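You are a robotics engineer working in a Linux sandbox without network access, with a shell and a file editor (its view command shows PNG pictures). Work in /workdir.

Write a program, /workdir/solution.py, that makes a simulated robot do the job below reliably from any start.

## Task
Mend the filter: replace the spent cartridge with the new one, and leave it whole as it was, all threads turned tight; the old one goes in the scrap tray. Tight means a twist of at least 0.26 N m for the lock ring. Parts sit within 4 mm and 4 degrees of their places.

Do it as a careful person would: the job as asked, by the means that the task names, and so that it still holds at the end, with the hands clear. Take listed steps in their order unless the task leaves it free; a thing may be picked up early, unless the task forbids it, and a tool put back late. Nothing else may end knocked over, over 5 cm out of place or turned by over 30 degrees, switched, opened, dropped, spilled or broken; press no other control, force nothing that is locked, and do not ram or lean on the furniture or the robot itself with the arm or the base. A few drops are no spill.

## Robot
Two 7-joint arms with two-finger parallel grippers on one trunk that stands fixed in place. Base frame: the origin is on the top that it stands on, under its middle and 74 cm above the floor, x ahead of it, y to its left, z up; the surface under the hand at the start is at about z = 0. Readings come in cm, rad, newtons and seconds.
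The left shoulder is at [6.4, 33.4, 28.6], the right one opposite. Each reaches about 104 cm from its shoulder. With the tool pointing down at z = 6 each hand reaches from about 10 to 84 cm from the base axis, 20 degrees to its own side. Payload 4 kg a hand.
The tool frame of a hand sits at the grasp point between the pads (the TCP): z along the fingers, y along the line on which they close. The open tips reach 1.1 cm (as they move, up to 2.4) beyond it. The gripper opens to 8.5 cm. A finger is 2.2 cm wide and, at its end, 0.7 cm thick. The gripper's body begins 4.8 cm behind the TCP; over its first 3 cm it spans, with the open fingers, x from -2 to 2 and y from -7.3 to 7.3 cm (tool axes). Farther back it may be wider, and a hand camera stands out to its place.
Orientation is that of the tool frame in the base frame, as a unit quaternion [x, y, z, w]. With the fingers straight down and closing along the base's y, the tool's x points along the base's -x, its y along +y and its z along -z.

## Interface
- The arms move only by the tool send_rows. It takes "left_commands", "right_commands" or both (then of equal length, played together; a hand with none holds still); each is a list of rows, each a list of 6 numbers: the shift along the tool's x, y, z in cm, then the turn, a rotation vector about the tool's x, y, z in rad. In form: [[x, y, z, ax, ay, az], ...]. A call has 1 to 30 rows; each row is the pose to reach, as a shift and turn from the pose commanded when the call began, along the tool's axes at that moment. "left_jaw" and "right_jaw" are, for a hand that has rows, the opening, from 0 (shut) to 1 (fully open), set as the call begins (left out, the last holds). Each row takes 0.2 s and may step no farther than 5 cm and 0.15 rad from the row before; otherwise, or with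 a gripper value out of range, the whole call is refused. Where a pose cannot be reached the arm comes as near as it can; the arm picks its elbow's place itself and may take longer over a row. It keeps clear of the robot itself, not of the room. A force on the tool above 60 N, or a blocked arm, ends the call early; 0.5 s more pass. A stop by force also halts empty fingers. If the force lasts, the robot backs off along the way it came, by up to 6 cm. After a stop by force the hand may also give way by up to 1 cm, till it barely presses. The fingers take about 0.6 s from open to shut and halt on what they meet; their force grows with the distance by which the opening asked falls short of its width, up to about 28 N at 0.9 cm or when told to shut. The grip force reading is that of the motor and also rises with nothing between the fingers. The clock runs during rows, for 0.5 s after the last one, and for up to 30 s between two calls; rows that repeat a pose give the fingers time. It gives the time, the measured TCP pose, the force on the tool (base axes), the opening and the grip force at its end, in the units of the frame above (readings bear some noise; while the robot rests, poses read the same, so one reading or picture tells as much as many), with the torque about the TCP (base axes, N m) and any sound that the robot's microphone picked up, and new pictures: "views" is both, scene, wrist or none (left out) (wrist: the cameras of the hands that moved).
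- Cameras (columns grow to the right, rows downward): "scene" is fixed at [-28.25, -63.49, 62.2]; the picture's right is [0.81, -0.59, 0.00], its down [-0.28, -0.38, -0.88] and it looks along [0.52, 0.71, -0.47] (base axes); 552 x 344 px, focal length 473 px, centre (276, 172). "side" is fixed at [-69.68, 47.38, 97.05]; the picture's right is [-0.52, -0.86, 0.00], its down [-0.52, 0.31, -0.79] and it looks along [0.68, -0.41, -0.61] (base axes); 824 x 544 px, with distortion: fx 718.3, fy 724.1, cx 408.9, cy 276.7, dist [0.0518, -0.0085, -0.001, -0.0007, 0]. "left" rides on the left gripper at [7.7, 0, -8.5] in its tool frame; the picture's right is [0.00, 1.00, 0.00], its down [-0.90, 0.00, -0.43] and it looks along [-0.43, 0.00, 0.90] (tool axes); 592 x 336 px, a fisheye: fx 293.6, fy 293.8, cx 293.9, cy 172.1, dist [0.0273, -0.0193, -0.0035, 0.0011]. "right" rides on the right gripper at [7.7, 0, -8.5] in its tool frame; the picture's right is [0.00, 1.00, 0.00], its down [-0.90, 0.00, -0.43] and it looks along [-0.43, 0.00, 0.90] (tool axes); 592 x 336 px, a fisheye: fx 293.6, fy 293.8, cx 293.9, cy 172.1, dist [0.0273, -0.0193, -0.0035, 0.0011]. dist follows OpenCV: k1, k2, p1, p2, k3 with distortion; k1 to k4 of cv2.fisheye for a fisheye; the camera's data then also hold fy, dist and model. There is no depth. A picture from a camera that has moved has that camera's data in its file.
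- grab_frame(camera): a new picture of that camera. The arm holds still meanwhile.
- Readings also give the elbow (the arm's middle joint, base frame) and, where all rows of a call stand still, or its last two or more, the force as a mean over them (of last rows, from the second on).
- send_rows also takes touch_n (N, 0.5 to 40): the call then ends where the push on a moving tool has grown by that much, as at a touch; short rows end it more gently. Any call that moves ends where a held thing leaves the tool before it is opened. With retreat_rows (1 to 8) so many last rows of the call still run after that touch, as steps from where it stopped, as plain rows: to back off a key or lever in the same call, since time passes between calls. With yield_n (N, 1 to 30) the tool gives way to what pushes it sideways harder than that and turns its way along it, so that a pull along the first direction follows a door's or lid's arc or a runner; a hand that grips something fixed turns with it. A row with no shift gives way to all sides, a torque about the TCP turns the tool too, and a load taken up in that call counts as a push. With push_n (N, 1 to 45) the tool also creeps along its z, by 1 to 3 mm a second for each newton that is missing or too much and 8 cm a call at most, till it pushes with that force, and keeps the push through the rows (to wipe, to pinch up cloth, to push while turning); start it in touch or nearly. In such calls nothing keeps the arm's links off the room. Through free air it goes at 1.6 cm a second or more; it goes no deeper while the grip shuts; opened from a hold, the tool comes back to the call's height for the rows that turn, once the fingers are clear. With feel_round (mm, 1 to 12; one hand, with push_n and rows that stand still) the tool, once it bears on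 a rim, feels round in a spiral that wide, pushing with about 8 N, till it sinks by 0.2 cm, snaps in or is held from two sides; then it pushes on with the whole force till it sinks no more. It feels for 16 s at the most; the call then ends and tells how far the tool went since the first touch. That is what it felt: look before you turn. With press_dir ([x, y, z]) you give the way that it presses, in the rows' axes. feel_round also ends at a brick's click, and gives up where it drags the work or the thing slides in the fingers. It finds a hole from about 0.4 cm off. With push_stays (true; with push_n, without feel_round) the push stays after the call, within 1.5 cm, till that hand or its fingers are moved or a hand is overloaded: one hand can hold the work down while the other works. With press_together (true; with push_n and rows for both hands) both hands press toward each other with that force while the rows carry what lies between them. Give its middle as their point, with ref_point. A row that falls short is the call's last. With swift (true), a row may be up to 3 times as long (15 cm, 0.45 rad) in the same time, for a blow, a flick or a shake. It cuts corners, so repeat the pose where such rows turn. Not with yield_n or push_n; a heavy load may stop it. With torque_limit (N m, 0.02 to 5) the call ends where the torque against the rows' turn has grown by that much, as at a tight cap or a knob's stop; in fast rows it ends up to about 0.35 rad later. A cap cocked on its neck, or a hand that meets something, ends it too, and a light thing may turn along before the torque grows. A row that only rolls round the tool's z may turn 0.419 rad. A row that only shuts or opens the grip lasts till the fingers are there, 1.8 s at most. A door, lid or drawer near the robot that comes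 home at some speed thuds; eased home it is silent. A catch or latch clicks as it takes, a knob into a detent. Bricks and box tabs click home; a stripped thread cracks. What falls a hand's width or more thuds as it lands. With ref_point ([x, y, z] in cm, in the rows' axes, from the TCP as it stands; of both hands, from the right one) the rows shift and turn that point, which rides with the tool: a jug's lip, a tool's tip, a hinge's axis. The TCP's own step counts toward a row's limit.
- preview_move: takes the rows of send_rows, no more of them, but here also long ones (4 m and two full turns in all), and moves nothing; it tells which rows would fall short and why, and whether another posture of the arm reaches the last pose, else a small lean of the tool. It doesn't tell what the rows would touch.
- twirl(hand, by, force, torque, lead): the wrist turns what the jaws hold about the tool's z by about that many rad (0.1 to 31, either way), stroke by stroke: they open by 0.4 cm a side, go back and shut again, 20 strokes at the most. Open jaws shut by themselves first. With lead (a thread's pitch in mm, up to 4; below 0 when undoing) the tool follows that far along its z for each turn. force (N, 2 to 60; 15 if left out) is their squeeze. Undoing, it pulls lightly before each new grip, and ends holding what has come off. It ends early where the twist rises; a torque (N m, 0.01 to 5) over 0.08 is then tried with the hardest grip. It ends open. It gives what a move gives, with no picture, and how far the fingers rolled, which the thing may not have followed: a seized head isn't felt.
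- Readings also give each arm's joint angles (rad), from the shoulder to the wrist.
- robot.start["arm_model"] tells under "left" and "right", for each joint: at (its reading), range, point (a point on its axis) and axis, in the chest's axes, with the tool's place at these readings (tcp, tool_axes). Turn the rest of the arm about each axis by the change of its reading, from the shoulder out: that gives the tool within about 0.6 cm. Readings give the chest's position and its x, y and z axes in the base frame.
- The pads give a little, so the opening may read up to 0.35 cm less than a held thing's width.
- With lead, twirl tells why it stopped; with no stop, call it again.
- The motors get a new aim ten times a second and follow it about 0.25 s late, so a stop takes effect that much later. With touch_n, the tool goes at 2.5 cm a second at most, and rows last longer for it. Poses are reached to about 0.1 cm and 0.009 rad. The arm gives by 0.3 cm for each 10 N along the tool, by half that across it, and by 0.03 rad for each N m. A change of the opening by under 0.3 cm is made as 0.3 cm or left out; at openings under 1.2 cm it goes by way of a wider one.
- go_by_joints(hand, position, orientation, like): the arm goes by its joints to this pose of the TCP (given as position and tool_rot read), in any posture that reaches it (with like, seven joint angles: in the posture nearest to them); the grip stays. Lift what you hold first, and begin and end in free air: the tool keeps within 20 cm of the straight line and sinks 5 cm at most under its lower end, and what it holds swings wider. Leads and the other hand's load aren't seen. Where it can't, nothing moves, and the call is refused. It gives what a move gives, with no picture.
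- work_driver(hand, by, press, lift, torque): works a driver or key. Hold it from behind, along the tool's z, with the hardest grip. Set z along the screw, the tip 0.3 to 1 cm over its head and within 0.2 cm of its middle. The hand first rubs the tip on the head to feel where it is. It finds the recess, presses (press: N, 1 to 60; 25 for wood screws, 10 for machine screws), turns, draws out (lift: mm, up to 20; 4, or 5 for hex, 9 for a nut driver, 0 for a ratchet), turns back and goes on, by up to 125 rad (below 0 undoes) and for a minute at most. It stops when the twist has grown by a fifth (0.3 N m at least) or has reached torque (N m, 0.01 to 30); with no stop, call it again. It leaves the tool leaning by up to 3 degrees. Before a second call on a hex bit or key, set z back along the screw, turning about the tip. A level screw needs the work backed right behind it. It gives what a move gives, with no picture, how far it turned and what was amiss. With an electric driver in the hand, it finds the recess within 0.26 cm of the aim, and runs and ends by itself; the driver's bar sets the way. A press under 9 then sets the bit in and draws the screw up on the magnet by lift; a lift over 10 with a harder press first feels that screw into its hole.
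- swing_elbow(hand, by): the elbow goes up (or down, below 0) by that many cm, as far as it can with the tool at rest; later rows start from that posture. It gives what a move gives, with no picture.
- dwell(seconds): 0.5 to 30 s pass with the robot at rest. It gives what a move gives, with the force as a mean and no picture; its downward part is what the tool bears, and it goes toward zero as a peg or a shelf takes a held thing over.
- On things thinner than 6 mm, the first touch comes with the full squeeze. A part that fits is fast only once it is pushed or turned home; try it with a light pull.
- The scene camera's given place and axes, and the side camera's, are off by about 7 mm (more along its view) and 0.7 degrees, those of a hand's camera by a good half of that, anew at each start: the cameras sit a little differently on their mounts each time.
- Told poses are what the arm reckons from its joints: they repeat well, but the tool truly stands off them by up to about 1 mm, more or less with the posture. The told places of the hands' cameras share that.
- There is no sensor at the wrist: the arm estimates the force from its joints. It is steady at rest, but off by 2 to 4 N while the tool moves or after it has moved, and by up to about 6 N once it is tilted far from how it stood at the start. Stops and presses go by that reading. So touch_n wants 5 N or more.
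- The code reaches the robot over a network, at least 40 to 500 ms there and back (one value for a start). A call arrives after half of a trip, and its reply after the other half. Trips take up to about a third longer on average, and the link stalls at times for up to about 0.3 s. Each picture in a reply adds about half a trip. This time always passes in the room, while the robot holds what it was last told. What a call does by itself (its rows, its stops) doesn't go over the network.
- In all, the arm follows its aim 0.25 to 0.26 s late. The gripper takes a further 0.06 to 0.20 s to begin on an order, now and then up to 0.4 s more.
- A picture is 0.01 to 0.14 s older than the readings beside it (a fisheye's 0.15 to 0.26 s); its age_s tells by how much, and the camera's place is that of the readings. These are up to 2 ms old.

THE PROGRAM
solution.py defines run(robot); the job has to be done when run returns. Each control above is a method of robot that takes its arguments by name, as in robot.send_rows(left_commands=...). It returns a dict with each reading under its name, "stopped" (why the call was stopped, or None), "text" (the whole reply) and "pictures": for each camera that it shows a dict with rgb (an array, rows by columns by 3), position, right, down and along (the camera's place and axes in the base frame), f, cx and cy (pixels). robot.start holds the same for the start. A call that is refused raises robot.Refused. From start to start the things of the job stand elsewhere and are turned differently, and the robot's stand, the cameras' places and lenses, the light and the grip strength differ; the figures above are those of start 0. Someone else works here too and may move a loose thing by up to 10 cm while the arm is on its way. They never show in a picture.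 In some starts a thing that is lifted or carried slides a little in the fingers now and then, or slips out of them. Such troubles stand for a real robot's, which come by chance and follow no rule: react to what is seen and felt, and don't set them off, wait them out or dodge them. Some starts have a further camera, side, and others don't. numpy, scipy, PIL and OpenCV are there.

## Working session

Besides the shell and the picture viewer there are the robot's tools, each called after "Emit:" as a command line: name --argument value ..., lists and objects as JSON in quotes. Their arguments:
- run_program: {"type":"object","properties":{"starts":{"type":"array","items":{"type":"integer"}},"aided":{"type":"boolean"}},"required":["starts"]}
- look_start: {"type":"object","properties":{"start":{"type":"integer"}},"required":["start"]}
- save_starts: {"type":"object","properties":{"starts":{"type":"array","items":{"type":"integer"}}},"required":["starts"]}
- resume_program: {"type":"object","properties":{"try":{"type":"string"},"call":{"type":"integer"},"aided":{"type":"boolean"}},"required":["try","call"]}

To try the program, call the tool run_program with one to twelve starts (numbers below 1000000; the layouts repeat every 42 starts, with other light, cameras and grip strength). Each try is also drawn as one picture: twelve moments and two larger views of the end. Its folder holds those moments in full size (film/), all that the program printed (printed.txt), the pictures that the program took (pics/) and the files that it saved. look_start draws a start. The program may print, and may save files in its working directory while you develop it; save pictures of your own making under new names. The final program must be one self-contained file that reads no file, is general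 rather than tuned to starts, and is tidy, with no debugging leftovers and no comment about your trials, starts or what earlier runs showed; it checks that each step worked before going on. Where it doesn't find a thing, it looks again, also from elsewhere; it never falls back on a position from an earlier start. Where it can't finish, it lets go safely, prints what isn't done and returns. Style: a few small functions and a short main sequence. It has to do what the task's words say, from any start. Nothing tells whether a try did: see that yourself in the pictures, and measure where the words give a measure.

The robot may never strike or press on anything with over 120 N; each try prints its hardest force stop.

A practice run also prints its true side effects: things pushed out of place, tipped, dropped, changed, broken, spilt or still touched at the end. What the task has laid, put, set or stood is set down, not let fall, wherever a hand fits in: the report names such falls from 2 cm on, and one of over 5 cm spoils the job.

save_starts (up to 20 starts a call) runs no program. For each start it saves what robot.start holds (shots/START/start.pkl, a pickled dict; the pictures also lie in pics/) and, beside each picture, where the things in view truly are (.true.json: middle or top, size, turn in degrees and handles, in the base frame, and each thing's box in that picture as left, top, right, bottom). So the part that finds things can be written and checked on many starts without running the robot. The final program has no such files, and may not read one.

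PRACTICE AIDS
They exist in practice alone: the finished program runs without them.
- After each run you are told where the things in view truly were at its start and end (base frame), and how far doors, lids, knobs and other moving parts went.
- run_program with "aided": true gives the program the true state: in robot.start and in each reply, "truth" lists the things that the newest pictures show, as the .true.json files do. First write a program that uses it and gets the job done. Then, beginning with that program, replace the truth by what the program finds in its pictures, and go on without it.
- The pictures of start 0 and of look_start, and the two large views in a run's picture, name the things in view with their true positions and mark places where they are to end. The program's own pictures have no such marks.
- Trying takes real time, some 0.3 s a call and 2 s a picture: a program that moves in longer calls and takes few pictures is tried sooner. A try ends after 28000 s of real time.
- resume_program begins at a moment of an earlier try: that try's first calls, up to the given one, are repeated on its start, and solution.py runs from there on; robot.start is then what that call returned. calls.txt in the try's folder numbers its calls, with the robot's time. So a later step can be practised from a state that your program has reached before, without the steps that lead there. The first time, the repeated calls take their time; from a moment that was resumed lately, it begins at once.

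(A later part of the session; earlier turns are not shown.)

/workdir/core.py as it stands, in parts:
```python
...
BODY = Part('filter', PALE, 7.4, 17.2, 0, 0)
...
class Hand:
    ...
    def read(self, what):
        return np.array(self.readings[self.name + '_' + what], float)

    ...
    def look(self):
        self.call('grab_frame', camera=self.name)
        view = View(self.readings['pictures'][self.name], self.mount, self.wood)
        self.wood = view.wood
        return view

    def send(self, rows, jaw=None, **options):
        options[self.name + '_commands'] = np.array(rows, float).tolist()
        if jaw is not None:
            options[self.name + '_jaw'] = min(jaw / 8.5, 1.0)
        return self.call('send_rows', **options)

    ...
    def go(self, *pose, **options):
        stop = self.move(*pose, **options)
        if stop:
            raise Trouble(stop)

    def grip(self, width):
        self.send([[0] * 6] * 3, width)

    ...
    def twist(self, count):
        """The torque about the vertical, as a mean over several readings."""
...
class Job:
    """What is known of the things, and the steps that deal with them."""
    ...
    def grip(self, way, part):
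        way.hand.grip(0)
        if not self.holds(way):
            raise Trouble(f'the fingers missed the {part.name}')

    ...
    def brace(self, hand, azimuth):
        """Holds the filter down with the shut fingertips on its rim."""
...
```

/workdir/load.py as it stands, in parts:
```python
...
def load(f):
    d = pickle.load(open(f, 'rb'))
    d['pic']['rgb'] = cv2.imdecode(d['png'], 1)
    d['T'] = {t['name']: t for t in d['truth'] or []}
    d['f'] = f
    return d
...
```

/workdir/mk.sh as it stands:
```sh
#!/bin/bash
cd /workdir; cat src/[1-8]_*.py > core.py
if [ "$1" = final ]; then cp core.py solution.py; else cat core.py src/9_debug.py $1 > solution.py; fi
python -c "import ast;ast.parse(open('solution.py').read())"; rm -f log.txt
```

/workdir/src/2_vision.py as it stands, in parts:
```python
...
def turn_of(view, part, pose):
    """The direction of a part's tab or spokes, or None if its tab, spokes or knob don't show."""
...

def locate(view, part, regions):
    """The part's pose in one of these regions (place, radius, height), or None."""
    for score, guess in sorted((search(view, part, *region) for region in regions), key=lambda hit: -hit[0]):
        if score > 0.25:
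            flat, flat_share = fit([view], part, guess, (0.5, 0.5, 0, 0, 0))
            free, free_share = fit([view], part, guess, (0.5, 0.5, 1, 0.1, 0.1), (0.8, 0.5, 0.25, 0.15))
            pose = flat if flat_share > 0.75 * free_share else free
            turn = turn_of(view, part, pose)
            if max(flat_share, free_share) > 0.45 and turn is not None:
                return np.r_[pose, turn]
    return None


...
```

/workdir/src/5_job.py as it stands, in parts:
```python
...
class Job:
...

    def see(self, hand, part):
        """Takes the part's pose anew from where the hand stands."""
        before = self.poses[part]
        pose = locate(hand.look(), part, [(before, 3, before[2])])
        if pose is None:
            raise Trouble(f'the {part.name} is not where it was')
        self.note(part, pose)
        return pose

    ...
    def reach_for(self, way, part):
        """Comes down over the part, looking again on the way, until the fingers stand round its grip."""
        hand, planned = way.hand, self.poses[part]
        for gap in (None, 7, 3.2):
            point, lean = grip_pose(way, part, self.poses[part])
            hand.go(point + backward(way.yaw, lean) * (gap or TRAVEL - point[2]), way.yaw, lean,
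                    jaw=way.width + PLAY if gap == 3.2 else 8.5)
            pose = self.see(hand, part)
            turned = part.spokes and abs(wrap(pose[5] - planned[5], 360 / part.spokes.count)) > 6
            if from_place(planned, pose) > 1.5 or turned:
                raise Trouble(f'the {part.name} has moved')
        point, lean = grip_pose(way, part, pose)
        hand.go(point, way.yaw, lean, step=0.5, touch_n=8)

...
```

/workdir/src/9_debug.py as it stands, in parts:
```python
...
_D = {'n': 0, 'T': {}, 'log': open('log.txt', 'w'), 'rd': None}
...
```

Emit:
run_program --starts '[9]' --aided true

```text
start 9: the program ran to its end; ended at 227 s after 150 calls; force stops 0; side effects: none; picture: runs/027_start9/film.png
truly, at the start (base frame, cm): new cartridge middle [13.2, -20.3, 4.3], turned -90.0 degrees; grit sieve middle [16.5, 3.0, 16.6], turned -90.0 degrees; filter lid middle [16.5, 3.0, 18.9], turned -90.0 degrees; scrap top [16.5, 19.5, 0.4], turned -90.0 degrees; leaflet middle [38.8, 0.6, 13.3], turned -97.0 degrees; water filter middle [15.0, 3.0, 8.6], turned -90.0 degrees; scrap tray middle [16.5, 19.5, 1.3], turned -90.0 degrees
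truly, at the end (base frame, cm): new cartridge middle [13.2, -20.3, 4.3], turned -90.0 degrees; grit sieve middle [16.5, 3.0, 16.6], turned -90.0 degrees; filter lid middle [-1.0, 16.1, 2.0], turned -90.0 degrees; scrap top [16.5, 19.5, 0.4], turned -90.0 degrees; juice bottle middle [31.5, -46.5, 6.4], turned -90.0 degrees; leaflet middle [47.8, 57.0, 13.3], turned -90.0 degrees; juice bottle middle [31.5, -55.0, 6.4], turned -90.0 degrees; juice bottle middle [23.5, -46.5, 6.4], turned -90.0 degrees; juice bottle middle [23.5, -55.0, 6.4], turned -90.0 degrees; pusher middle [28.0, 56.0, 4.5], turned -90.0 degrees; strainer basket middle [25.0, 44.5, 3.7], turned -90.0 degrees; juice bottle middle [15.5, -46.5, 6.4], turned -90.0 degrees; juice bottle middle [15.5, -55.0, 6.4], turned -90.0 degrees
Looking again: the sieve has moved
Looking again: the sieve has moved
Looking again: the sieve has moved
Looking again: the sieve has moved
Looking again: the sieve has moved
Looking again: the sieve has moved
Looking again: the sieve has moved
Stopped: the sieve could not be put aside. Not done: lay the sieve aside; undo the lock ring; put the spent cartridge in the tray; put the new cartridge in; put the lock ring on; turn the lock ring tight; put the sieve back; put the lid back
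```

```bash
cd /workdir && head -30 runs/027_start9/log.txt
```

```text
  20.6   v006 lid [16.41  2.96 16.9 ] tilt 0 turn 0 err [-0.09 -0.04  0.  ] tilt 0 yaw -90.0 
  50.8   v012 lid [16.56  3.03 16.9 ] tilt 0 turn 0 err [0.06 0.03 0.  ] tilt 0 yaw -90.0 
  50.8   v012 new [ 13.08 -20.37   0.  ] tilt 0 turn 89 err [-0.12 -0.07  0.  ] tilt 0 yaw -90.0 
  67.0 WAY lid aside right yaw -45 -45 pitch 0 w 2.95 goal [-1. 16.  0.] room 1.7 previews 1
  68.7   v013 lid [16.4   2.99 16.9 ] tilt 0 turn 0 err [-0.1  -0.01  0.  ] tilt 0 yaw -90.0 
  70.3   v014 lid [16.41  2.97 16.9 ] tilt 0 turn 0 err [-0.09 -0.03  0.  ] tilt 0 yaw -90.0 
  72.2   v015 lid [16.41  2.97 16.9 ] tilt 0 turn 0 err [-0.09 -0.03  0.  ] tilt 0 yaw -90.0 
  83.4   hang lid fit [-0.07 -0.07 -0.05] [-0.2  0.3] share 0.84 used [0. 0. 0.] true [ 0.    0.04 -0.07] 0
  89.1   stop send_rows right [-1.09 16.04  4.36] w 2.92 stopped in row 10 (right hand): the force on the tool changed by as much as was asked; the 
  94.3   v017 lid [-1.11 16.05  0.  ] tilt 0 turn 0 err [-0.11 -0.05  0.  ] tilt 0 yaw -90.0 
 100.2   v018 sie [16.4   2.98 15.6 ] tilt 0 turn 31 err [-0.1  -0.02 -0.  ] tilt 0 yaw -90.0 
 110.0 WAY sieve aside left yaw 45 45 pitch 0 w 1.76 goal [ -2. -16.   0.] room 1.8 previews 1
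 111.7   v019 sie [16.56  3.02 15.6 ] tilt 0 turn 30 err [ 0.06  0.02 -0.  ] tilt 0 yaw -90.0 
 113.6   v020 sie [16.56  3.03 15.6 ] tilt 0 turn 30 err [ 0.06  0.03 -0.  ] tilt 0 yaw -90.0 
 115.5   v021 sie [16.56  3.02 15.6 ] tilt 0 turn 45 err [ 0.06  0.02 -0.  ] tilt 0 yaw -90.0 
 124.2   v022 sie [16.58  3.04 15.6 ] tilt 0 turn 30 err [ 0.08  0.04 -0.  ] tilt 0 yaw -90.0 
 126.8 WAY sieve aside left yaw 45 45 pitch 0 w 1.76 goal [ -2. -16.   0.] room 1.8 previews 1
 128.4   v023 sie [16.58  3.04 15.6 ] tilt 0 turn 29 err [ 0.08  0.04 -0.  ] tilt 0 yaw -90.0 
 130.3   v024 sie [16.55  3.02 15.6 ] tilt 0 turn 30 err [ 0.05  0.02 -0.  ] tilt 0 yaw -90.0 
 132.2   v025 sie [16.52  3.03 15.6 ] tilt 0 turn 44 err [ 0.02  0.03 -0.  ] tilt 0 yaw -90.0 
 140.6   v026 sie [16.57  3.05 15.6 ] tilt 0 turn 30 err [ 0.07  0.05 -0.  ] tilt 0 yaw -90.0 
 143.2 WAY sieve aside left yaw 45 45 pitch 0 w 1.76 goal [ -2. -16.   0.] room 1.8 previews 1
 144.9   v027 sie [16.58  3.04 15.6 ] tilt 0 turn 30 err [ 0.08  0.04 -0.  ] tilt 0 yaw -90.0 
 146.8   v028 sie [16.55  3.06 15.6 ] tilt 0 turn 30 err [ 0.05  0.06 -0.  ] tilt 0 yaw -90.0 
 148.7   v029 sie [16.54  3.01 15.6 ] tilt 0 turn 44 err [ 0.04  0.01 -0.  ] tilt 0 yaw -90.0 
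 157.9   v030 sie [16.57  3.04 15.6 ] tilt 0 turn 30 err [ 0.07  0.04 -0.  ] tilt 0 yaw -90.0 
 159.8 WAY sieve aside left yaw 45 45 pitch 0 w 1.76 goal [ -2. -16.   0.] room 1.8 previews 1
 161.5   v031 sie [16.55  3.03 15.6 ] tilt 0 turn 30 err [ 0.05  0.03 -0.  ] tilt 0 yaw -90.0 
 163.4   v032 sie [16.55  3.03 15.6 ] tilt 0 turn 30 err [ 0.05  0.03 -0.  ] tilt 0 yaw -90.0 
 165.3   v033 sie [16.54  3.03 15.6 ] tilt 0 turn 45 err [ 0.04  0.03 -0.  ] tilt 0 yaw -90.0 
```

```bash
cd /workdir && python - <<'E'
import re
def sub(f,a,b):
    s=open(f).read(); assert s.count(a)==1,(f,a,s.count(a)); open(f,'w').write(s.replace(a,b))
sub('src/2_vision.py','''def locate(view, part, regions):
    """The part's pose in one of these regions (place, radius, height), or None."""''','''def locate(view, part, regions, known_turn=None):
    """The part's pose in one of these regions (place, radius, height), or None."""''')
sub('src/2_vision.py','turn = turn_of(view, part, pose)\n','turn = turn_of(view, part, pose) if known_turn is None else known_turn\n')
sub('src/5_job.py','''    def see(self, hand, part):
        """Takes the part's pose anew from where the hand stands."""
        before = self.poses[part]
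        pose = locate(hand.look(), part, [(before, 3, before[2])])''','''    def see(self, hand, part, close=False):
        """Takes the part's pose anew from where the hand stands. From close by, the fingers hide its turn."""
        before = self.poses[part]
        pose = locate(hand.look(), part, [(before, 3, before[2])], before[5] if close else None)''')
sub('src/5_job.py','pose = self.see(hand, part)\n','pose = self.see(hand, part, close=gap == 3.2)\n')
E
cat > sub.py <<'E'
def sub(f,a,b):
    f='/workdir/src/'+[n for n in __import__('os').listdir('/workdir/src') if n.startswith(str(f))][0]
    s=open(f).read(); assert s.count(a)==1,(f,a,s.count(a)); open(f,'w').write(s.replace(a,b))
E
./mk.sh
```

```text
(no output)
```

Emit:
run_program --starts '[9]' --aided true

```text
start 9: the program ran to its end; ended at 666 s after 310 calls; force stops 0; side effects: none; picture: runs/028_start9/film.png
truly, at the start (base frame, cm): new cartridge middle [13.2, -20.3, 4.3], turned -90.0 degrees; grit sieve middle [16.5, 3.0, 16.6], turned -90.0 degrees; filter lid middle [16.5, 3.0, 18.9], turned -90.0 degrees; scrap top [16.5, 19.5, 0.4], turned -90.0 degrees; leaflet middle [38.8, 0.6, 13.3], turned -97.0 degrees; water filter middle [15.0, 3.0, 8.6], turned -90.0 degrees; scrap tray middle [16.5, 19.5, 1.3], turned -90.0 degrees
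truly, at the end (base frame, cm): new cartridge middle [16.6, 3.0, 11.0], turned -92.0 degrees; grit sieve middle [16.5, 3.0, 16.6], turned -87.0 degrees; filter lid middle [16.7, 3.0, 18.9], turned -90.0 degrees; spent cartridge middle [16.4, 19.5, 4.7], turned 148.0 degrees; scrap top [16.5, 19.5, 0.4], turned -90.0 degrees; juice bottle middle [31.5, -46.5, 6.4], turned -90.0 degrees; juice bottle middle [31.5, -55.0, 6.4], turned -90.0 degrees; leaflet middle [47.8, 57.0, 13.3], turned -90.0 degrees; juice bottle middle [23.5, -46.5, 6.4], turned -90.0 degrees; juice bottle middle [23.5, -55.0, 6.4], turned -90.0 degrees; pusher middle [28.0, 56.0, 4.5], turned -90.0 degrees; strainer basket middle [25.0, 44.5, 3.7], turned -90.0 degrees; juice bottle middle [15.5, -46.5, 6.4], turned -90.0 degrees; juice bottle middle [15.5, -55.0, 6.4], turned -90.0 degrees
The filter is mended.
```

```bash
cd /workdir; cut -c1-150 runs/028_start9/log.txt | grep -v 'the force on the tool ch' | sed 's/tilt 0 //g' | awk '!/ v0/ || NR%3==0'
```

```text
  50.8   v012 new [ 13.07 -20.46   0.  ] turn 88 err [-0.13 -0.16  0.  ] yaw -90.0 
  66.9 WAY lid aside right yaw 15 15 pitch 0 w 2.95 goal [ 0. 16.  0.] room 1.7 previews 1
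  70.4   v014 lid [16.41  2.98 16.9 ] turn 0 err [-0.09 -0.02  0.  ] yaw -90.0 
  83.0   hang lid fit [-0.08  0.04  0.07] [0.2 0. ] share 0.84 used [0. 0. 0.] true [0.03 0.07 0.06] 0
  93.9   v017 lid [-0.07 15.95  0.  ] turn 0 err [-0.17 -0.05  0.  ] yaw -90.0 
 108.9 WAY sieve aside left yaw 45 45 pitch 0 w 1.76 goal [ -2. -16.   0.] room 2.2 previews 1
 110.8   v019 sie [16.57  3.06 15.6 ] turn 28 err [ 0.07  0.06 -0.  ] yaw -90.0 
 126.2   hang sie fit [-0.02 -0.05  0.06] [-0.3  0.1] share 0.71 used [0. 0. 0.] true [-0.07 -0.1   0.09] 1
 146.9 WAY lock ring aside left yaw 75 75 pitch 0 w 5.9 goal [ 24. -27.   0.] room 2.8 previews 1
 152.5   v027 loc [16.54  2.98 12.4 ] turn 0 err [ 0.04 -0.02  0.  ] yaw -90.0 
 202.1   stop twirl left [16.55  3.02 15.64] w 6.0 it has come off its thread and is still held -10.472
 216.5   hang loc fit [ 0.08 -0.03 -0.09] [0.1 0.2] share 0.88 used [ 0.  0. -0.] true [ 0.09 -0.02 -0.11] 0
 227.0   v029 loc [ 24.11 -27.07   0.  ] turn 0 err [0.01 0.03 0.  ] yaw -90.0 
 246.2 WAY spent cartridge in the scrap tray right yaw -92.0 -212.0 pitch 0 w 1.0 goal [16.81 19.17  0.4 ] room 2.6 previews 1
 253.8   v033 spe [16.39  2.99  6.7 ] turn 90 err [-0.11 -0.01  0.  ] yaw -90.0 
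 273.2   hang spe fit [-0.18  0.03  0.02] [0.3 0.4] share 0.53 used [0. 0. 0.] true [-0.01  0.    0.12] 0
 300.9 WAY new cartridge in the filter left yaw -2.0 -2.0 pitch 0 w 3.0 goal [16.4   3.01  6.7 ] room -0.8 previews 1
 300.9   v038 fil [16.61  3.02  0.  ] turn 0 err [0.11 0.02 0.  ] yaw -90.0 
 308.7   v041 new [ 13.29 -20.3    0.  ] turn 89 err [0.09 0.   0.  ] yaw -90.0 
 320.7   hang new fit [0.15 0.03 0.01] [-0.2 -1.5] share 0.77 used [0. 0. 0.] true [-0.03 -0.03 -0.02] 0
 341.4 WAY lock ring in the filter left yaw 75 75.0 pitch 0 w 5.9 goal [16.69  3.07 12.85] room 2.7 previews 1
 348.0   v046 loc [ 24.12 -27.07   0.  ] turn 0 err [0.02 0.03 0.  ] yaw -90.0 
 363.0   hang loc fit [ 0.01 -0.08 -0.04] [-0.1 -0.1] share 0.90 used [ 0.  0. -0.] true [ 0.   -0.06 -0.1 ] 0
 372.5   v049 loc [16.56  3.01 12.85] turn 0 err [0.06 0.01 0.05] yaw -89.0 
 389.9   v052 loc [16.38  2.95 12.85] turn 0 err [-0.12 -0.05  0.05] yaw -89.0 
 439.1   stop twirl right [16.48  3.06 14.62] w 7.45 the twist at the wrist rose to the torque asked for 9.233
 455.1   v054 loc [16.4   2.95 12.4 ] turn 0 err [-0.1  -0.05  0.  ] yaw 86.0 
 559.7 TWISTS [-0.08 -0.02  0.16  0.09  0.09 -0.11 -0.03]
 577.1 WAY sieve in the filter left yaw 195 197.0 pitch 0 w 1.76 goal [16.38  2.97 15.6 ] room 2.7 previews 1
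 583.8   v058 sie [ -2.07 -16.11   0.  ] turn 29 err [ 0.03 -0.01  0.  ] yaw -90.0 
 598.0   hang sie fit [-0.05  0.02  0.04] [-0.3 -0.1] share 0.72 used [0. 0. 0.] true [-0.12 -0.05  0.04] 0
 608.0   v061 sie [16.58  3.01 15.6 ] turn 31 err [ 0.08  0.01 -0.  ] yaw -87.0 
 625.3 WAY lid in the filter right yaw -45 -45.0 pitch 0 w 2.95 goal [16.58  3.01 16.9 ] room 2.4 previews 1
 628.7   v063 lid [-0.04 15.95  0.  ] turn 0 err [-0.14 -0.05  0.  ] yaw -90.0 
 645.8   hang lid fit [-0.02 -0.06 -0.02] [-0.6 -0.1] share 0.86 used [0. 0. 0.] true [ 0.06 -0.05 -0.05] 0
```

View /workdir/runs/028_start9/film.png

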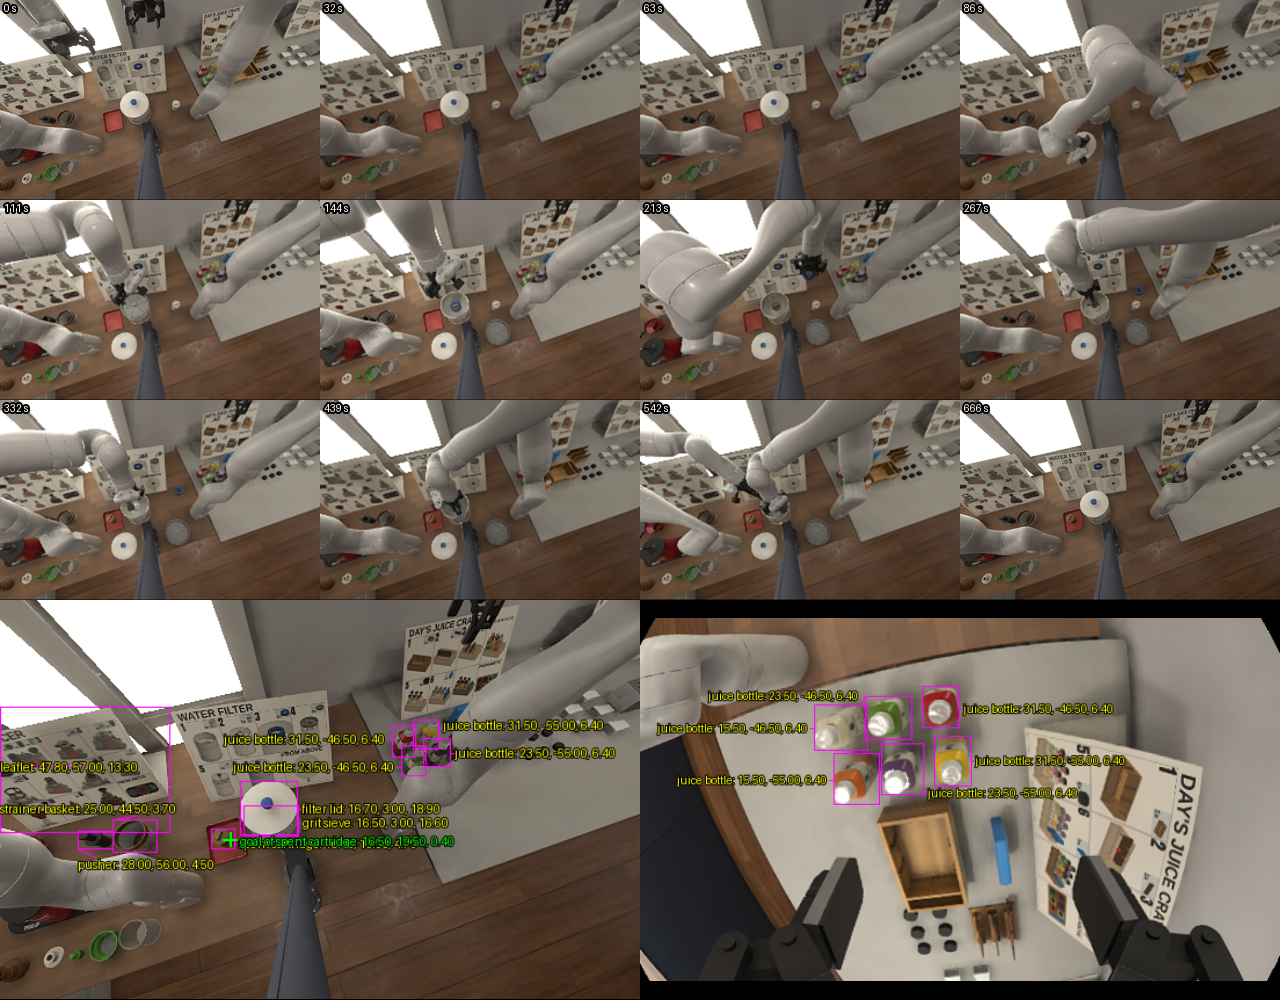

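```bash
cd /workdir && tail -9 runs/028_start9/log.txt | cut -c1-150; cat > ring.py <<'E'
import sys; from load import *
for run in sys.argv[1:]:
    last=None; out=[]
    for f in sorted(glob.glob(f'runs/{run}/v*.pkl')):
        d=pickle.load(open(f,'rb')); T={t['name']:t for t in d['truth'] or []}
        if 'lock ring' in T and 'water filter' in T and abs(T['lock ring']['centre'][2]-13.3)<0.15:
            k=((T['lock ring']['yaw']-T['water filter']['yaw']+90)%180-90,T['water filter']['yaw'],T.get('new cartridge',{}).get('yaw'))
            if k[:2]!=last: out.append((f.split('/')[-1][:4],)+k)
            last=k[:2]
    print(run,out)
E
python ring.py 028_start9; cat runs/02[2-6]_start9/printed.txt | cut -c1-400 | head -60
```

```text
 608.0   v061 sie [16.58  3.01 15.6 ] tilt 0 turn 31 err [ 0.08  0.01 -0.  ] tilt 0 yaw -87.0 
 625.3 WAY lid in the filter right yaw -45 -45.0 pitch 0 w 2.95 goal [16.58  3.01 16.9 ] room 2.4 previews 1
 625.3   v062 sie [17.02  2.38 12.74] tilt 0 turn 33 err [ 0.52 -0.62 -2.86] tilt 0 yaw -87.0 BAD
 628.7   v063 lid [-0.04 15.95  0.  ] tilt 0 turn 0 err [-0.14 -0.05  0.  ] tilt 0 yaw -90.0 
 631.6   v064 lid [-0.06 15.97  0.  ] tilt 0 turn 0 err [-0.16 -0.03  0.  ] tilt 0 yaw -90.0 
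 633.4   v065 lid [-0.05 16.    0.  ] tilt 0 turn 0 err [-0.15  0.    0.  ] tilt 0 yaw -90.0 
 645.8   hang lid fit [-0.02 -0.06 -0.02] [-0.6 -0.1] share 0.86 used [0. 0. 0.] true [ 0.06 -0.05 -0.05] 0
 650.3   stop send_rows right [16.66  3.11 21.22] w 2.92 stopped in row 10 (right hand): the force on the tool changed by as much as was asked; the 
 655.3   v067 lid [16.58  2.97 16.9 ] tilt 0 turn 0 err [-0.12 -0.03  0.  ] tilt 0 yaw -90.0 
028_start9 [('v024', 0.0, -90.0, -90.0), ('v053', -4.0, -90.0, -91.0), ('v056', -12.0, -91.0, -92.0)]
(-8.0, -91.0)
   Tz [-0.01 -0.23 -0.08] Tx 0.41 0.04 F [-0.3 -1.3  1.2] [0.1 0.7 0.8] q7 2.656 2.656 g 21.0
 right t 509.8 p [16.5   3.01 14.63] yaw 45.3 F [-0.3 -1.2 -0.8] w 7.47 q7 2.578 ['head pan, tilt: [-0.314, 1.178]', 'fingers rolled: 0.017', 'strokes: 2', 'stopped: the twist at the wrist rose to the torque asked for']
0.3 (-15.0, -91.0) [-1.9  8.8 35.3]
 right t 522.8 p [16.48  2.99 14.65] yaw 44.8 F [-1.  -0.9 -1.7] w 7.35 q7 2.557 ['head pan, tilt: [-0.314, 1.178]', 'fingers rolled: 0.0', 'strokes: 2', 'stopped: the twist at the wrist rose to the torque asked for']
0.5 (-15.0, -91.0) [-1.9  8.7 35.1]
 right t 529.2 p [16.47  2.99 14.67] yaw 16.2 F [-0.7 -1.3 -1.3] w 7.35 q7 1.99 ['head pan, tilt: [-0.314, 1.178]', 'fingers rolled: 0.506', 'strokes: 1']
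0.8 (-16.0, -91.0) [-0.3  8.9 35.4]
 right t 535.6 p [16.49  2.97 14.67] yaw -12.5 F [-1.3 -2.3 -2.3] w 7.4 q7 1.463 ['head pan, tilt: [-0.314, 1.178]', 'fingers rolled: 0.506', 'strokes: 1']
1.2 (-16.0, -91.0) [-0.4  8.8 35.3]
   Tz [-0.03 -0.13 -0.04] Tx 0.23 0.36 F [-0.2 -0.2 -1.3] [0.2 0.9 0.6] q7 1.463 1.464 g 20.8
(-8.0, -91.0)
   Tz [-0.09 -0.09 -0.09] Tx 0.32 0.01 F [-1.2 -0.8 -0. ] [0.  0.1 0.1] q7 2.655 2.655 g 0.0
 right t 479.3 p [16.47  3.01 16.4 ] yaw 49.8 F [-1.  -1.4  1.4] w 4.25 q7 2.66 ['head pan, tilt: [-0.314, 1.178]', 'stopped in row 10 (right hand): the force on the tool changed by as much as was asked; the commanded pose now ']
 right t 481.6 p [16.47  3.02 16.39] yaw 49.8 F [ -4.  -12.2  46. ] w 4.2 q7 2.658 ['head pan, tilt: [-0.314, 1.178]']
(-8.0, -91.0)
   Tz [-0.11 -0.22 -0.28 -0.41 -0.41 -0.38] Tx 0.03 0.4 F [-2.6 -5.4 21.1] [ 1.1  2.5 11.5] q7 2.648 2.655 g 9.3
3.13 (-9.0, -90.0) [16.77  3.49 14.49] 7.72
   Tz [-0.07 -0.02 -0.06 -0.03  0.01  0.  ] Tx 0.24 0.01 F [ 1.8 -5.1  7.4] [0.1 0.1 0.1] q7 2.534 2.536 g 12.6
5.13 (-9.0, -90.0) [16.91  3.62 13.7 ] 7.88
   Tz [ 1.25  0.05 -0.01  0.55  0.6  -0.53] Tx -0.04 0.62 F [-0.7 -9.3 45.5] [1.2 2.7 1.8] q7 2.484 2.51 g 7.7
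7.86 (-9.0, -91.0) [17.11  3.96 13.57] 7.88
   Tz [0.71 0.62 0.46 0.43 0.67 0.15] Tx 0.66 0.87 F [ 1.  -8.8 44.9] [2.4 1.5 3.2] q7 2.468 2.471 g 6.7
11.27 (-9.0, -94.0) [16.96  3.86 13.51] 7.92
   Tz [1.32 0.56 0.8  0.26 1.06 0.69] Tx 1.0 0.47 F [ -0.3 -11.7  46.5] [1.1 1.1 1.7] q7 2.426 2.436 g 6.1
14.42 (-9.0, -96.0) [16.85  3.83 13.52] 7.88
   Tz [0.76 0.4  0.82 1.27 0.79 0.26] Tx 1.33 0.18 F [ -2.5 -12.5  44.8] [0.6 1.3 2.8] q7 2.377 2.388 g 6.4
17.07 (-9.0, -98.0) [16.86  3.69 13.9 ] 7.0
   Tz [0.14 0.13 0.13 0.15 0.13 0.14] Tx 0.31 0.01 F [ 1.4 -7.   9.5] [0.1 0.1 0.1] q7 2.358 2.358 g 9.2
17.54 (-9.0, -98.0) [16.89  3.7  13.98] 6.8
   Tz [0.04 0.02 0.03 0.01 0.02 0.02] Tx 0.29 0.01 F [ 1.6 -5.8  7. ] [0.1 0.  0.2] q7 2.356 2.356 g 9.0
18.12 (-9.0, -98.0) [16.93  3.74 13.85] 6.92
   Tz [-0.06 -0.06 -0.06 -0.05 -0.06 -0.05] Tx 0.45 0.0 F [ 0.7 -6.4  8.2] [0.1 0.1 0.1] q7 2.368 2.37 g 8.5
18.26 (-9.0, -98.0) [16.94  3.79 13.77] 6.95
   Tz [0.03 0.02 0.03 0.03 0.03 0.04] Tx 0.37 0.01 F [ 1.9 -6.7  9.4] [0.1 0.  0.1] q7 2.382 2.382 g 8.2
 right t 574.9 p [16.8   4.16 16.08] yaw 31.7 F [-2.   3.6 -2.3] w 4.67 q7 2.37 ['head pan, tilt: [-0.314, 1.178]', 'stops so far: 2, the hardest at 60 N']
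18.59 (-9.0, -98.0)
   Tz [-0.15 -0.16 -0.14 -0.17 -0.16 -0.16] Tx 0.14 0.01 F [-0.1  1.3  3.6] [0.  0.1 0.1] q7 2.372 2.374 g 0.0
GRIP [20.7, 20.8]
(-8.0, -91.0)
 right t 502.2 p [18.38  1.48 16.57] yaw 50.2 F [-1.  -0.8  0.7] w 0.0 q7 2.733 ['head pan, tilt: [-0.314, 1.178]', 'stopped in row 8 (right hand): the force on the tool changed by as much as was asked; the commanded pose now l']
 right t 504.5 p [18.37  1.47 16.56] yaw 50.2 F [ -4.5 -11.1  41.1] w 0.0 q7 2.728 ['head pan, tilt: [-0.314, 1.178]']
(-8.0, -91.0)
-0.15 (-8.0, -91.0) [18.4   1.5  16.56] w 0.0 Ft [-11.3 -11.1  -9.7] Fr 3.3 Fz 40.4 Tz [np.float64(-0.03), np.float64(-0.01), np.float64(0.06)]
3.23 (-8.0, -91.0) [18.45  1.43 16.54] w 0.0 Ft [-7.3 -7.4 -7.7] Fr 5.9 Fz 40.0 Tz [np.float64(0.14), np.float64(-0.09), np.float64(-0.24)]
6.83 (-8.0, -91.0) [18.48  1.38 16.55] w 0.0 Ft [-5.1 -5.2 -5.1] Fr 4.5 Fz 38.7 Tz [np.float64(0.06), np.float64(0.1), np.float64(0.03)]
10.28 (-8.0, -91.0) [18.49  1.35 16.56] w 0.0 Ft [-1.9 -2.  -2. ] Fr 7.3 Fz 41.0 Tz [np.float64(0.16), np.float64(0.11), np.float64(0.11)]
13.90 (-8.0, -91.0) [18.49  1.29 16.57] w 0.0 Ft [ 0.2 -0.  -0.2] Fr 6.3 Fz 39.1 Tz [np.float64(0.01), np.float64(-0.05), np.float64(-0.15)]
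16.80 (-9.0, -91.0) [18.47  1.24 16.55] w 0.0 Ft [2.  1.9 1.9] Fr 5.6 Fz 42.0 Tz [np.float64(-0.09), np.float64(-0.19), np.float64(-0.2)]
20.50 (-9.0, -91.0) [18.48  1.19 16.55] w 0.0 Ft [4.5 4.4 4.4] Fr 7.2 Fz 40.8 Tz [np.float64(0.14), np.float64(-0.02), np.float64(0.02)]
24.28 (-10.0, -91.0) [18.44  1.12 16.56] w 0.0 Ft [7.4 7.1 6.9] Fr 6.2 Fz 39.5 Tz [np.float64(0.14), np.float64(-0.16), np.float64(-0.05)]
27.56 (-10.0, -91.0) [18.43  1.04 16.56] w 0.0 Ft [9.  8.7 8.4] Fr 5.1 Fz 40.2 Tz [np.float64(0.03), np.float64(-0.03), np.float64(-0.15)]
31.05 (-10.0, -91.0) [18.38  0.98 16.55] w 0.0 Ft [10.2  9.9  9.7] Fr 6.4 Fz 40.1 Tz [np.float64(0.18), np.float64(0.1), np.float64(0.19)]
34.76 (-11.0, -91.0) [18.33  0.89 16.56] w 0.0 Ft [12.5 12.3 12. ] Fr 5.0 Fz 40.7 Tz [np.float64(0.11), np.float64(0.07), np.float64(0.0)]
37.98 (-11.0, -91.0) [18.26  0.84 16.57] w 0.0 Ft [13.9 13.8 13.7] Fr 3.0 Fz 38.9 Tz [np.float64(-0.05), np.float64(-0.09), np.float64(-0.11)]
41.67 (-12.0, -91.0) [18.21  0.78 16.57] w 0.0 Ft [17.6 17.4 17.2] Fr 2.2 Fz 40.6 Tz [np.float64(0.11), np.float64(0.03), np.float64(0.0)]
41.21 (-12.0, -91.0) [17.06  0.03 17.47] w 0.0 Ft [-1.1 -1.1 -1.1] Fr 0.7 Fz -2.6 Tz [np.float64(-0.06), np.float64(-0.06), np.float64(-0.06)]
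open [16.5   2.98 14.62] [-0.81 -1.49 -1.3 ] [ 0.36 -0.01 -0.12] [([15.0, 3.0, 8.6], -91.0, 0)]
shut [16.47  3.   14.63] [-0.36 -1.38 -1.04] [ 0.34  0.09 -0.16] [([15.0, 3.0, 8.6], -90.0, 0)]
up [16.48  2.94 14.92] [ -0.24  -2.16 -21.72] [ 0.39  0.01 -0.37] [([15.0, 3.0, 8.9], -91.0, 0)]
```

```bash
cd /workdir && for r in runs/017_start5 runs/020_start*; do echo $r; grep -o '\[[0-9.]* [-0-9.]* [-0-9]*\]\|after.*' $r/printed.txt | tr '\n' ' '; echo; done; for r in runs/024_*; do echo $r $(head -c 200 $r/printed.txt); done; for r in runs/01[0-5]_start2; do echo $r; cut -c1-220 $r/printed.txt | tail -22; done
```

```text
runs/017_start5
[3.2 0.12 9] [6.8 0.33 12] [10.1 0.47 15] [13.2 0.39 17] [16.7 0.43 17] [20.4 0.51 18] after past 18 body -89 cart 90 [16.5   3.03  0.  ] 
runs/020_start25

runs/020_start28
[3.3 0.38 15] [6.4 0.65 18] after past 18 body -91 cart 87 [16.5  3. ] 
runs/020_start7
[3.5 -0.13 15] [6.7 0.13 18] [9.6 0.28 20] [13.1 0.30 22] [17.0 0.18 22] [20.3 0.05 22] [24.1 0.00 22] after past 22 body -92 cart 87 [16.5  3. ] 
runs/020_start9
[3.1 0.24 12] [6.5 0.25 14] [10.0 0.15 15] [13.6 0.10 15] [17.1 0.08 15] [20.7 0.22 15] [24.1 0.08 15] after past 15 body -91 cart -92 [16.5  3. ] 
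runs/024_start1 GRIP [39.7, 39.8]
runs/024_start2 GRIP [41.5, 42.0]
runs/024_start28 GRIP [31.1, 31.9]
runs/024_start44 GRIP [25.7, 25.9]
runs/024_start45 GRIP [41.8, 42.2]
runs/024_start46 GRIP [34.8, 34.9]
runs/024_start47 GRIP [24.5, 24.5]
runs/024_start48 GRIP [28.9, 28.6]
runs/024_start49 GRIP [25.8, 26.2]
runs/024_start5 GRIP [25.8, 25.4]
runs/024_start7 GRIP [31.9, 32.0]
runs/024_start9 GRIP [20.7, 20.8]
runs/010_start2
a -0.020 yaw -24.37 Tz -0.22 F [ 4.  -4.3  4.9] z 14.59 {'lock ': -113.0, 'water': -101.0} 
a -0.020 yaw -23.18 Tz -0.17 F [ 1.2 -2.6  6.2] z 14.58 {'lock ': -112.0, 'water': -100.0} 
a -0.020 yaw -22.37 Tz -0.13 F [ 1.5 -2.8  4.8] z 14.57 {'lock ': -112.0, 'water': -100.0} 
a -0.020 yaw -21.20 Tz -0.28 F [-1.1  0.   0.6] z 14.56 {'lock ': -110.0, 'water': -99.0} 
a -0.020 yaw -19.81 Tz -0.46 F [-0.1 -1.6  1.3] z 14.56 {'lock ': -109.0, 'water': -98.0} 
a -0.020 yaw -18.76 Tz -0.08 F [ 0.4 -0.3  1.7] z 14.56 {'lock ': -108.0, 'water': -97.0} 
a -0.020 yaw -17.36 Tz -0.27 F [ 0.  -3.5  1.6] z 14.56 {'lock ': -107.0, 'water': -97.0} 
a -0.020 yaw -16.44 Tz -0.46 F [-0.8 -4.   3.6] z 14.56 {'lock ': -106.0, 'water': -96.0} 
a -0.020 yaw -15.06 Tz -0.47 F [ 2.1 -0.9  2.6] z 14.56 {'lock ': -105.0, 'water': -96.0} 
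a -0.020 yaw -14.25 Tz -0.36 F [-0.4 -2.6  2. ] z 14.56 {'lock ': -104.0, 'water': -95.0} 
a -0.020 yaw -12.97 Tz -0.34 F [-1.9 -2.6  0.8] z 14.56 {'lock ': -102.0, 'water': -95.0} 
a -0.020 yaw -11.59 Tz -0.33 F [0.  0.4 1.3] z 14.56 {'lock ': -101.0, 'water': -95.0} 
a -0.020 yaw -10.91 Tz -0.35 F [ 0.2 -0.6 -0.9] z 14.56 {'lock ': -100.0, 'water': -95.0} 
a -0.020 yaw -9.29 Tz -0.35 F [-0.8 -0.6  1.3] z 14.56 {'lock ': -99.0, 'water': -95.0} 
a -0.020 yaw -8.26 Tz -0.38 F [-1.  -0.1  2. ] z 14.56 {'lock ': -98.0, 'water': -95.0} 
a -0.020 yaw -6.88 Tz -0.31 F [-0.4 -0.5  0.1] z 14.56 {'lock ': -96.0, 'water': -95.0} 
a -0.020 yaw -5.84 Tz -0.26 F [0.1 0.6 1.5] z 14.56 {'lock ': -95.0, 'water': -95.0} 
a -0.020 yaw -4.59 Tz -0.21 F [1.8 1.9 1.6] z 14.56 {'lock ': -94.0, 'water': -95.0} 
a -0.020 yaw -3.67 Tz -0.14 F [-1.1  0.8  2.6] z 14.57 {'lock ': -93.0, 'water': -95.0} 
a -0.020 yaw -2.41 Tz -0.18 F [ 0.4 -0.7  1.2] z 14.57 {'lock ': -92.0, 'water': -95.0} 
a -0.020 yaw -1.38 Tz -0.20 F [ 0.9 -0.2  2.8] z 14.57 {'lock ': -91.0, 'water': -95.0} 
a -0.020 yaw -0.23 Tz -0.25 F [0.2 1.4 2.5] z 14.57 {'lock ': -90.0, 'water': -95.0} 
runs/011_start2
-55.03 Tz 0.20 Fz 15.5 z 14.03 [-130.0, -114.0] 
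-56.46 Tz -0.07 Fz 14.2 z 14.03  
-57.90 Tz -0.23 Fz 15.0 z 14.03  
-59.33 Tz 0.87 Fz 21.1 z 14.02 [-134.0, -118.0] 
-60.93 Tz -0.01 Fz 19.2 z 14.02  
-62.10 Tz -0.12 Fz 21.7 z 14.02  
-63.34 Tz 0.06 Fz 18.6 z 14.05 [-138.0, -122.0] 
-65.09 Tz 0.40 Fz 22.0 z 14.04  
-66.33 Tz 0.26 Fz 18.0 z 14.04  
-68.24 Tz -0.15 Fz 19.7 z 14.05 [-143.0, -126.0] 
-69.38 Tz -0.08 Fz 20.2 z 14.05  
-70.88 Tz 0.02 Fz 23.6 z 14.04  
-72.02 Tz 0.22 Fz 18.7 z 14.04 [-147.0, -129.0] 
-73.74 Tz 0.07 Fz 17.6 z 14.04  
-74.73 Tz 0.56 Fz 22.2 z 14.04  
-76.76 Tz 0.36 Fz 19.8 z 14.04 [-151.0, -134.0] 
-78.07 Tz 0.35 Fz 20.8 z 14.07  
-79.61 Tz 0.25 Fz 17.7 z 14.06  
-80.76 Tz -0.56 Fz 18.9 z 14.06 [-155.0, -138.0] 
-82.62 Tz 0.42 Fz 24.7 z 14.06  
-84.00 Tz 0.27 Fz 18.2 z 14.07  
-84.89 Tz 0.72 Fz 18.6 z 14.06 [-159.0, -141.0] 
runs/012_start2
41.94 Tz 0.25 Fz 0.5 z 14.55 [4.7, 0.8, 20.8] [-111.0, -95.0] 
40.96 Tz -0.07 Fz 2.0 z 14.54 [4.0, -3.9, 14.3]  
40.49 Tz 0.82 Fz 2.5 z 14.54 [4.1, -2.4, 16.8]  
39.26 Tz 0.62 Fz 2.1 z 14.54 [5.0, -0.7, 20.9] [-113.0, -96.0] 
38.43 Tz 0.87 Fz 1.7 z 14.54 [4.3, -0.9, 21.2]  
37.30 Tz 0.94 Fz 2.2 z 14.54 [4.6, -2.3, 22.2]  
36.36 Tz 0.70 Fz 1.6 z 14.55 [4.0, -4.4, 17.5] [-116.0, -97.0] 
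35.02 Tz 0.97 Fz 0.0 z 14.56 [5.0, -2.4, 20.6]  
33.97 Tz 0.85 Fz 0.5 z 14.56 [4.7, -2.5, 20.9]  
32.88 Tz 1.06 Fz 1.4 z 14.56 [4.9, -2.6, 20.9] [-116.0, -97.0] 
31.94 Tz 0.73 Fz 1.5 z 14.57 [4.4, -4.4, 17.7]  
30.49 Tz 1.11 Fz 3.2 z 14.57 [4.9, -2.6, 20.8]  
29.32 Tz 0.74 Fz 4.2 z 14.57 [4.2, -4.3, 18.2] [-117.0, -97.0] 
27.88 Tz 0.39 Fz 1.3 z 14.57 [4.3, -4.6, 17.0]  
26.71 Tz 0.46 Fz 2.1 z 14.57 [4.8, -4.0, 18.5]  
25.43 Tz 0.30 Fz 1.0 z 14.57 [4.6, -4.3, 17.8] [-118.0, -97.0] 
24.12 Tz 0.62 Fz 0.9 z 14.57 [4.9, -2.2, 21.2]  
22.96 Tz 0.26 Fz 0.9 z 14.58 [4.4, -4.6, 17.0]  
21.67 Tz 0.46 Fz 2.7 z 14.58 [5.0, -2.4, 20.4] [-118.0, -98.0] 
20.28 Tz 0.38 Fz 3.0 z 14.58 [5.0, -2.4, 20.5]  
19.00 Tz 0.58 Fz 3.2 z 14.59 [4.9, -2.1, 21.9]  
17.83 Tz 0.02 Fz 3.3 z 14.60 [4.3, -4.7, 16.8] [-118.0, -97.0] 
runs/013_start2
chest position: [-0.02, -0.01, 28.6]
chest axes: [[1.0, 0.0, 0.0002], [0.0, 1.0, 0.0001], [-0.0002, -0.0001, 1.0]]
61.49 Tz 0.04 [-93.0, -90.0]
  Tz [0.05, -0.25, -0.21, 0.08, 0.07, 0.13, -0.06, 0.14] mean -0.01 LF [-0.7  5.3 21.7] [0.2 0.9 1.4]
58.41 Tz -0.08 [-97.0, -90.0]
  Tz [0.13, -0.36, -0.06, 0.13, -0.35, -0.13, 0.16, -0.33] mean -0.10 LF [-0.6  4.8 20.7] [0.1 0.6 0.9]
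54.92 Tz -0.43 [-100.0, -90.0]
  Tz [-0.46, -0.48, -0.56, 0.43, -0.44, -0.44, -0.48, 0.2] mean -0.28 LF [-0.3  4.5 19.6] [0.2 0.7 1.3]
51.85 Tz 0.67 [-103.0, -90.0]
  Tz [0.65, 0.16, -0.12, -0.5, -0.37, -0.15, 0.09, 0.09] mean -0.02 LF [-1.4  5.1 21. ] [0.6 0.7 1.2]
48.92 Tz 0.77 [-105.0, -91.0]
  Tz [0.14, 0.33, 0.42, 0.12, -0.12, 0.24, -0.1, 0.3] mean 0.17 LF [-1.6  4.9 20.8] [0.4 0.3 0.5]
45.64 Tz 0.38 [-108.0, -93.0]
  Tz [-0.04, 0.13, -0.6, 0.88, 0.04, 0.11, -0.52, 0.47] mean 0.06 LF [ 3.4  3.3 20.8] [0.7 1.1 2.5]
42.56 Tz 0.32 [-111.0, -94.0]
  Tz [-0.05, 0.81, -0.23, -0.26, 0.05, -0.36, 0.56, 0.85] mean 0.17 LF [ 3.   0.5 20.1] [0.5 0.9 2.2]
39.51 Tz 1.29 [-113.0, -95.0]
  Tz [0.79, 0.86, 0.73, -0.17, 0.55, 0.05, 0.36, -0.24] mean 0.37 LF [ 4.2 -0.4 21. ] [0.4 1.3 2.9]
36.36 Tz 0.71 [-116.0, -97.0]
  Tz [0.45, 0.4, 0.17, 0.18, 0.77, 0.11, 0.62, 0.59] mean 0.41 LF [ 4.5 -0.6 19.1] [0.6 1.3 2. ]
  Tz [-0.18, -0.18, -0.17, -0.17, -0.18, -0.17, -0.17, -0.18] mean -0.17 LF [ 4. -1. 19.] [0.1 0.1 0. ]
[-117.0, -97.0]
runs/015_start2
 left t 12.6 p [35.97 21.96 35.99] yaw 0.5 F [-0.5  0.9 -1.7] w 3.04 q7 2.377 
 right t 15.9 p [ 36.09 -12.01  37.91] yaw -0.3 F [-0.6 -1.4  2. ] w 8.52 q7 2.487 
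 right t 19.2 p [ 36.04 -12.    38.05] yaw 60.3 F [ 0.4 -2.3  2.6] w 8.52 q7 3.063 
 right t 21.7 p [35.98 -6.   37.98] yaw 60.0 F [ 1.6 -1.   2.8] w 8.52 q7 2.777 
 left t 23.1 p [36.03 22.05 36.  ] yaw -0.0 F [-1.   0.6 -1.6] w 3.04 q7 2.388 
 left t 27.1 p [35.97 21.97 36.02] yaw 89.5 F [0.2 0.8 0.2] w 3.04 q7 1.127 
 left t 31.1 p [36.03 22.01 35.99] yaw 180.2 F [-0.8  0.5  0.8] w 3.04 q7 -0.4 
 left t 35.1 p [36.05 21.97 36.  ] yaw 90.2 F [-0.8  0.9 -0.6] w 7.51 q7 1.122 
 left t 36.7 p [35.98 22.05 35.98] yaw 89.7 F [-0.6  0.9 -0.7] w 0.0 q7 1.136 
```

```bash
cd /workdir && awk '$2>436 && $2<470' runs/028_start9/calls.txt | tr '\n' ';'; cat > res.py <<'E'
import sys; from load import *
run,upto=sys.argv[1],int(sys.argv[2])
M={}
for f in sorted(glob.glob(f'runs/{run}/v*.pkl')):
    d=pickle.load(open(f,'rb')); M[d['hand']]=(d['mount'].tolist(),d['wood'].tolist())
print('''
def resumed(robot):
    robot.start.setdefault('arm_model', {k: {'point': [[0, 0, 0], [6.3, 33.4 * s, 0]]} for k, s in (('left', 1), ('right', -1))})
    if 'chest position' not in robot.start: robot.start.update(robot.dwell(seconds=0.5))
    job = Job(robot); M = %r
    for h in job.hands: h.mount, h.wood = np.array(M[h.name][0]), np.array(M[h.name][1], np.float32)
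    return job
def rel(h):
    h.look(); T = _D['T']
    return (T['lock ring']['yaw'] - T['water filter']['yaw'] + 90) %% 180 - 90, T['water filter']['yaw']
''' % M)
E
python res.py 028_start9 0 > x.py; cat >> x.py <<'E'
def run(robot):
    job = resumed(robot); h = job.right; job.poses[BODY] = np.r_[16.5, 3, 0, 0, 0, 0]
    print(rel(h), h.position, h.twist(3)); h.grip(0); print('w', h.width, h.twist(3))
    def steps(n):
        for k in range(n):
            h.send([[0, 0, 0, 0, 0, 0.02 * (i + 1)] for i in range(3)]); a = h.read('torque')[2]
            print('%.1f' % h.yaw, rel(h), '%.2f %.2f' % (a, h.twist(3)), 'w', h.width, end=' | ')
        print()
    steps(5)
    h.grip(7.7); h.go(h.position, 50); h.grip(0)
    job.brace(job.left, 50); steps(6)
    for yaw in (43, 57):
        h.grip(7.7); h.go(h.position, yaw); h.grip(0); steps(4)
E
./mk.sh x.py
```

```text
182 439.1 s twirl;183 440.3 s send_rows;184 442.6 s send_rows;185 444.0 s send_rows;186 451.3 s go_by_joints;187 453.0 s send_rows;188 453.2 s grab_frame;189 455.1 s send_rows;190 455.3 s grab_frame;191 456.9 s send_rows;192 457.1 s grab_frame;193 459.8 s send_rows;194 460.9 s dwell;195 462.1 s dwell;196 463.4 s dwell;197 465.0 s send_rows;198 468.0 s go_by_joints;
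```

Emit:
resume_program --try "028_start9" --call 193 --aided true

```text
start 9: the program ran to its end; ended at 596 s after 118 calls; force stops 0; side effects: wf body is still touched; wf ring is still touched; picture: runs/029_start9/film.png
truly, at the start (base frame, cm): new cartridge middle [13.2, -20.3, 4.3], turned -90.0 degrees; grit sieve middle [16.5, 3.0, 16.6], turned -90.0 degrees; filter lid middle [16.5, 3.0, 18.9], turned -90.0 degrees; scrap top [16.5, 19.5, 0.4], turned -90.0 degrees; leaflet middle [38.8, 0.6, 13.3], turned -97.0 degrees; water filter middle [15.0, 3.0, 8.6], turned -90.0 degrees; scrap tray middle [16.5, 19.5, 1.3], turned -90.0 degrees
truly, at the end (base frame, cm): new cartridge middle [16.6, 3.0, 11.0], turned -94.0 degrees; grit sieve middle [-2.1, -16.1, 1.0], turned -90.0 degrees; filter lid middle [0.1, 16.0, 2.0], turned -90.0 degrees; lock ring middle [16.6, 3.0, 13.3], turned 72.0 degrees; spent cartridge middle [16.4, 19.5, 4.7], turned 148.0 degrees; scrap top [16.5, 19.5, 0.4], turned -90.0 degrees; water filter middle [15.1, 3.1, 8.6], turned -92.0 degrees; leaflet middle [38.8, 0.6, 13.3], turned -97.0 degrees; scrap tray middle [16.5, 19.5, 1.3], turned -90.0 degrees; strainer basket middle [25.0, 44.5, 3.7], turned -90.0 degrees; wiper frame middle [11.0, 44.5, 3.0], turned -90.0 degrees
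(-4.0, -90.0) [16.42  3.02 14.6 ] 0.03
w 6.0 -0.03333333333333333
46.8 (-7.0, -90.0) 0.16 0.04 w 6.0 | 43.8 (-10.0, -90.0) 0.18 -0.13 w 6.0 | 40.7 (-12.0, -90.0) 0.35 0.08 w 6.0 | 37.3 (-11.0, -91.0) 0.41 0.20 w 6.0 | 33.6 (-12.0, -91.0) 0.33 0.13 w 5.95 | 
48.2 (-14.0, -91.0) 0.41 0.08 w 5.88 | 44.7 (-15.0, -91.0) 0.85 0.25 w 5.92 | 41.0 (-14.0, -92.0) 0.53 0.41 w 5.95 | 37.7 (-14.0, -92.0) 0.50 0.18 w 6.0 | 34.0 (-15.0, -92.0) 0.49 0.16 w 6.0 | 30.4 (-15.0, -92.0) 0.44 0.09 w 5.95 | 
40.5 (-15.0, -92.0) 0.57 0.02 w 5.95 | 37.1 (-15.0, -92.0) 0.49 0.25 w 6.0 | 33.5 (-15.0, -92.0) 0.55 0.32 w 6.0 | 29.5 (-16.0, -92.0) 0.04 -0.24 w 5.95 | 
54.5 (-16.0, -92.0) 0.37 -0.06 w 5.95 | 50.8 (-16.0, -92.0) 0.15 -0.25 w 5.92 | 47.4 (-16.0, -92.0) 0.29 -0.01 w 5.85 | 44.7 (-16.0, -92.0) 0.70 0.43 w 5.88 |
```

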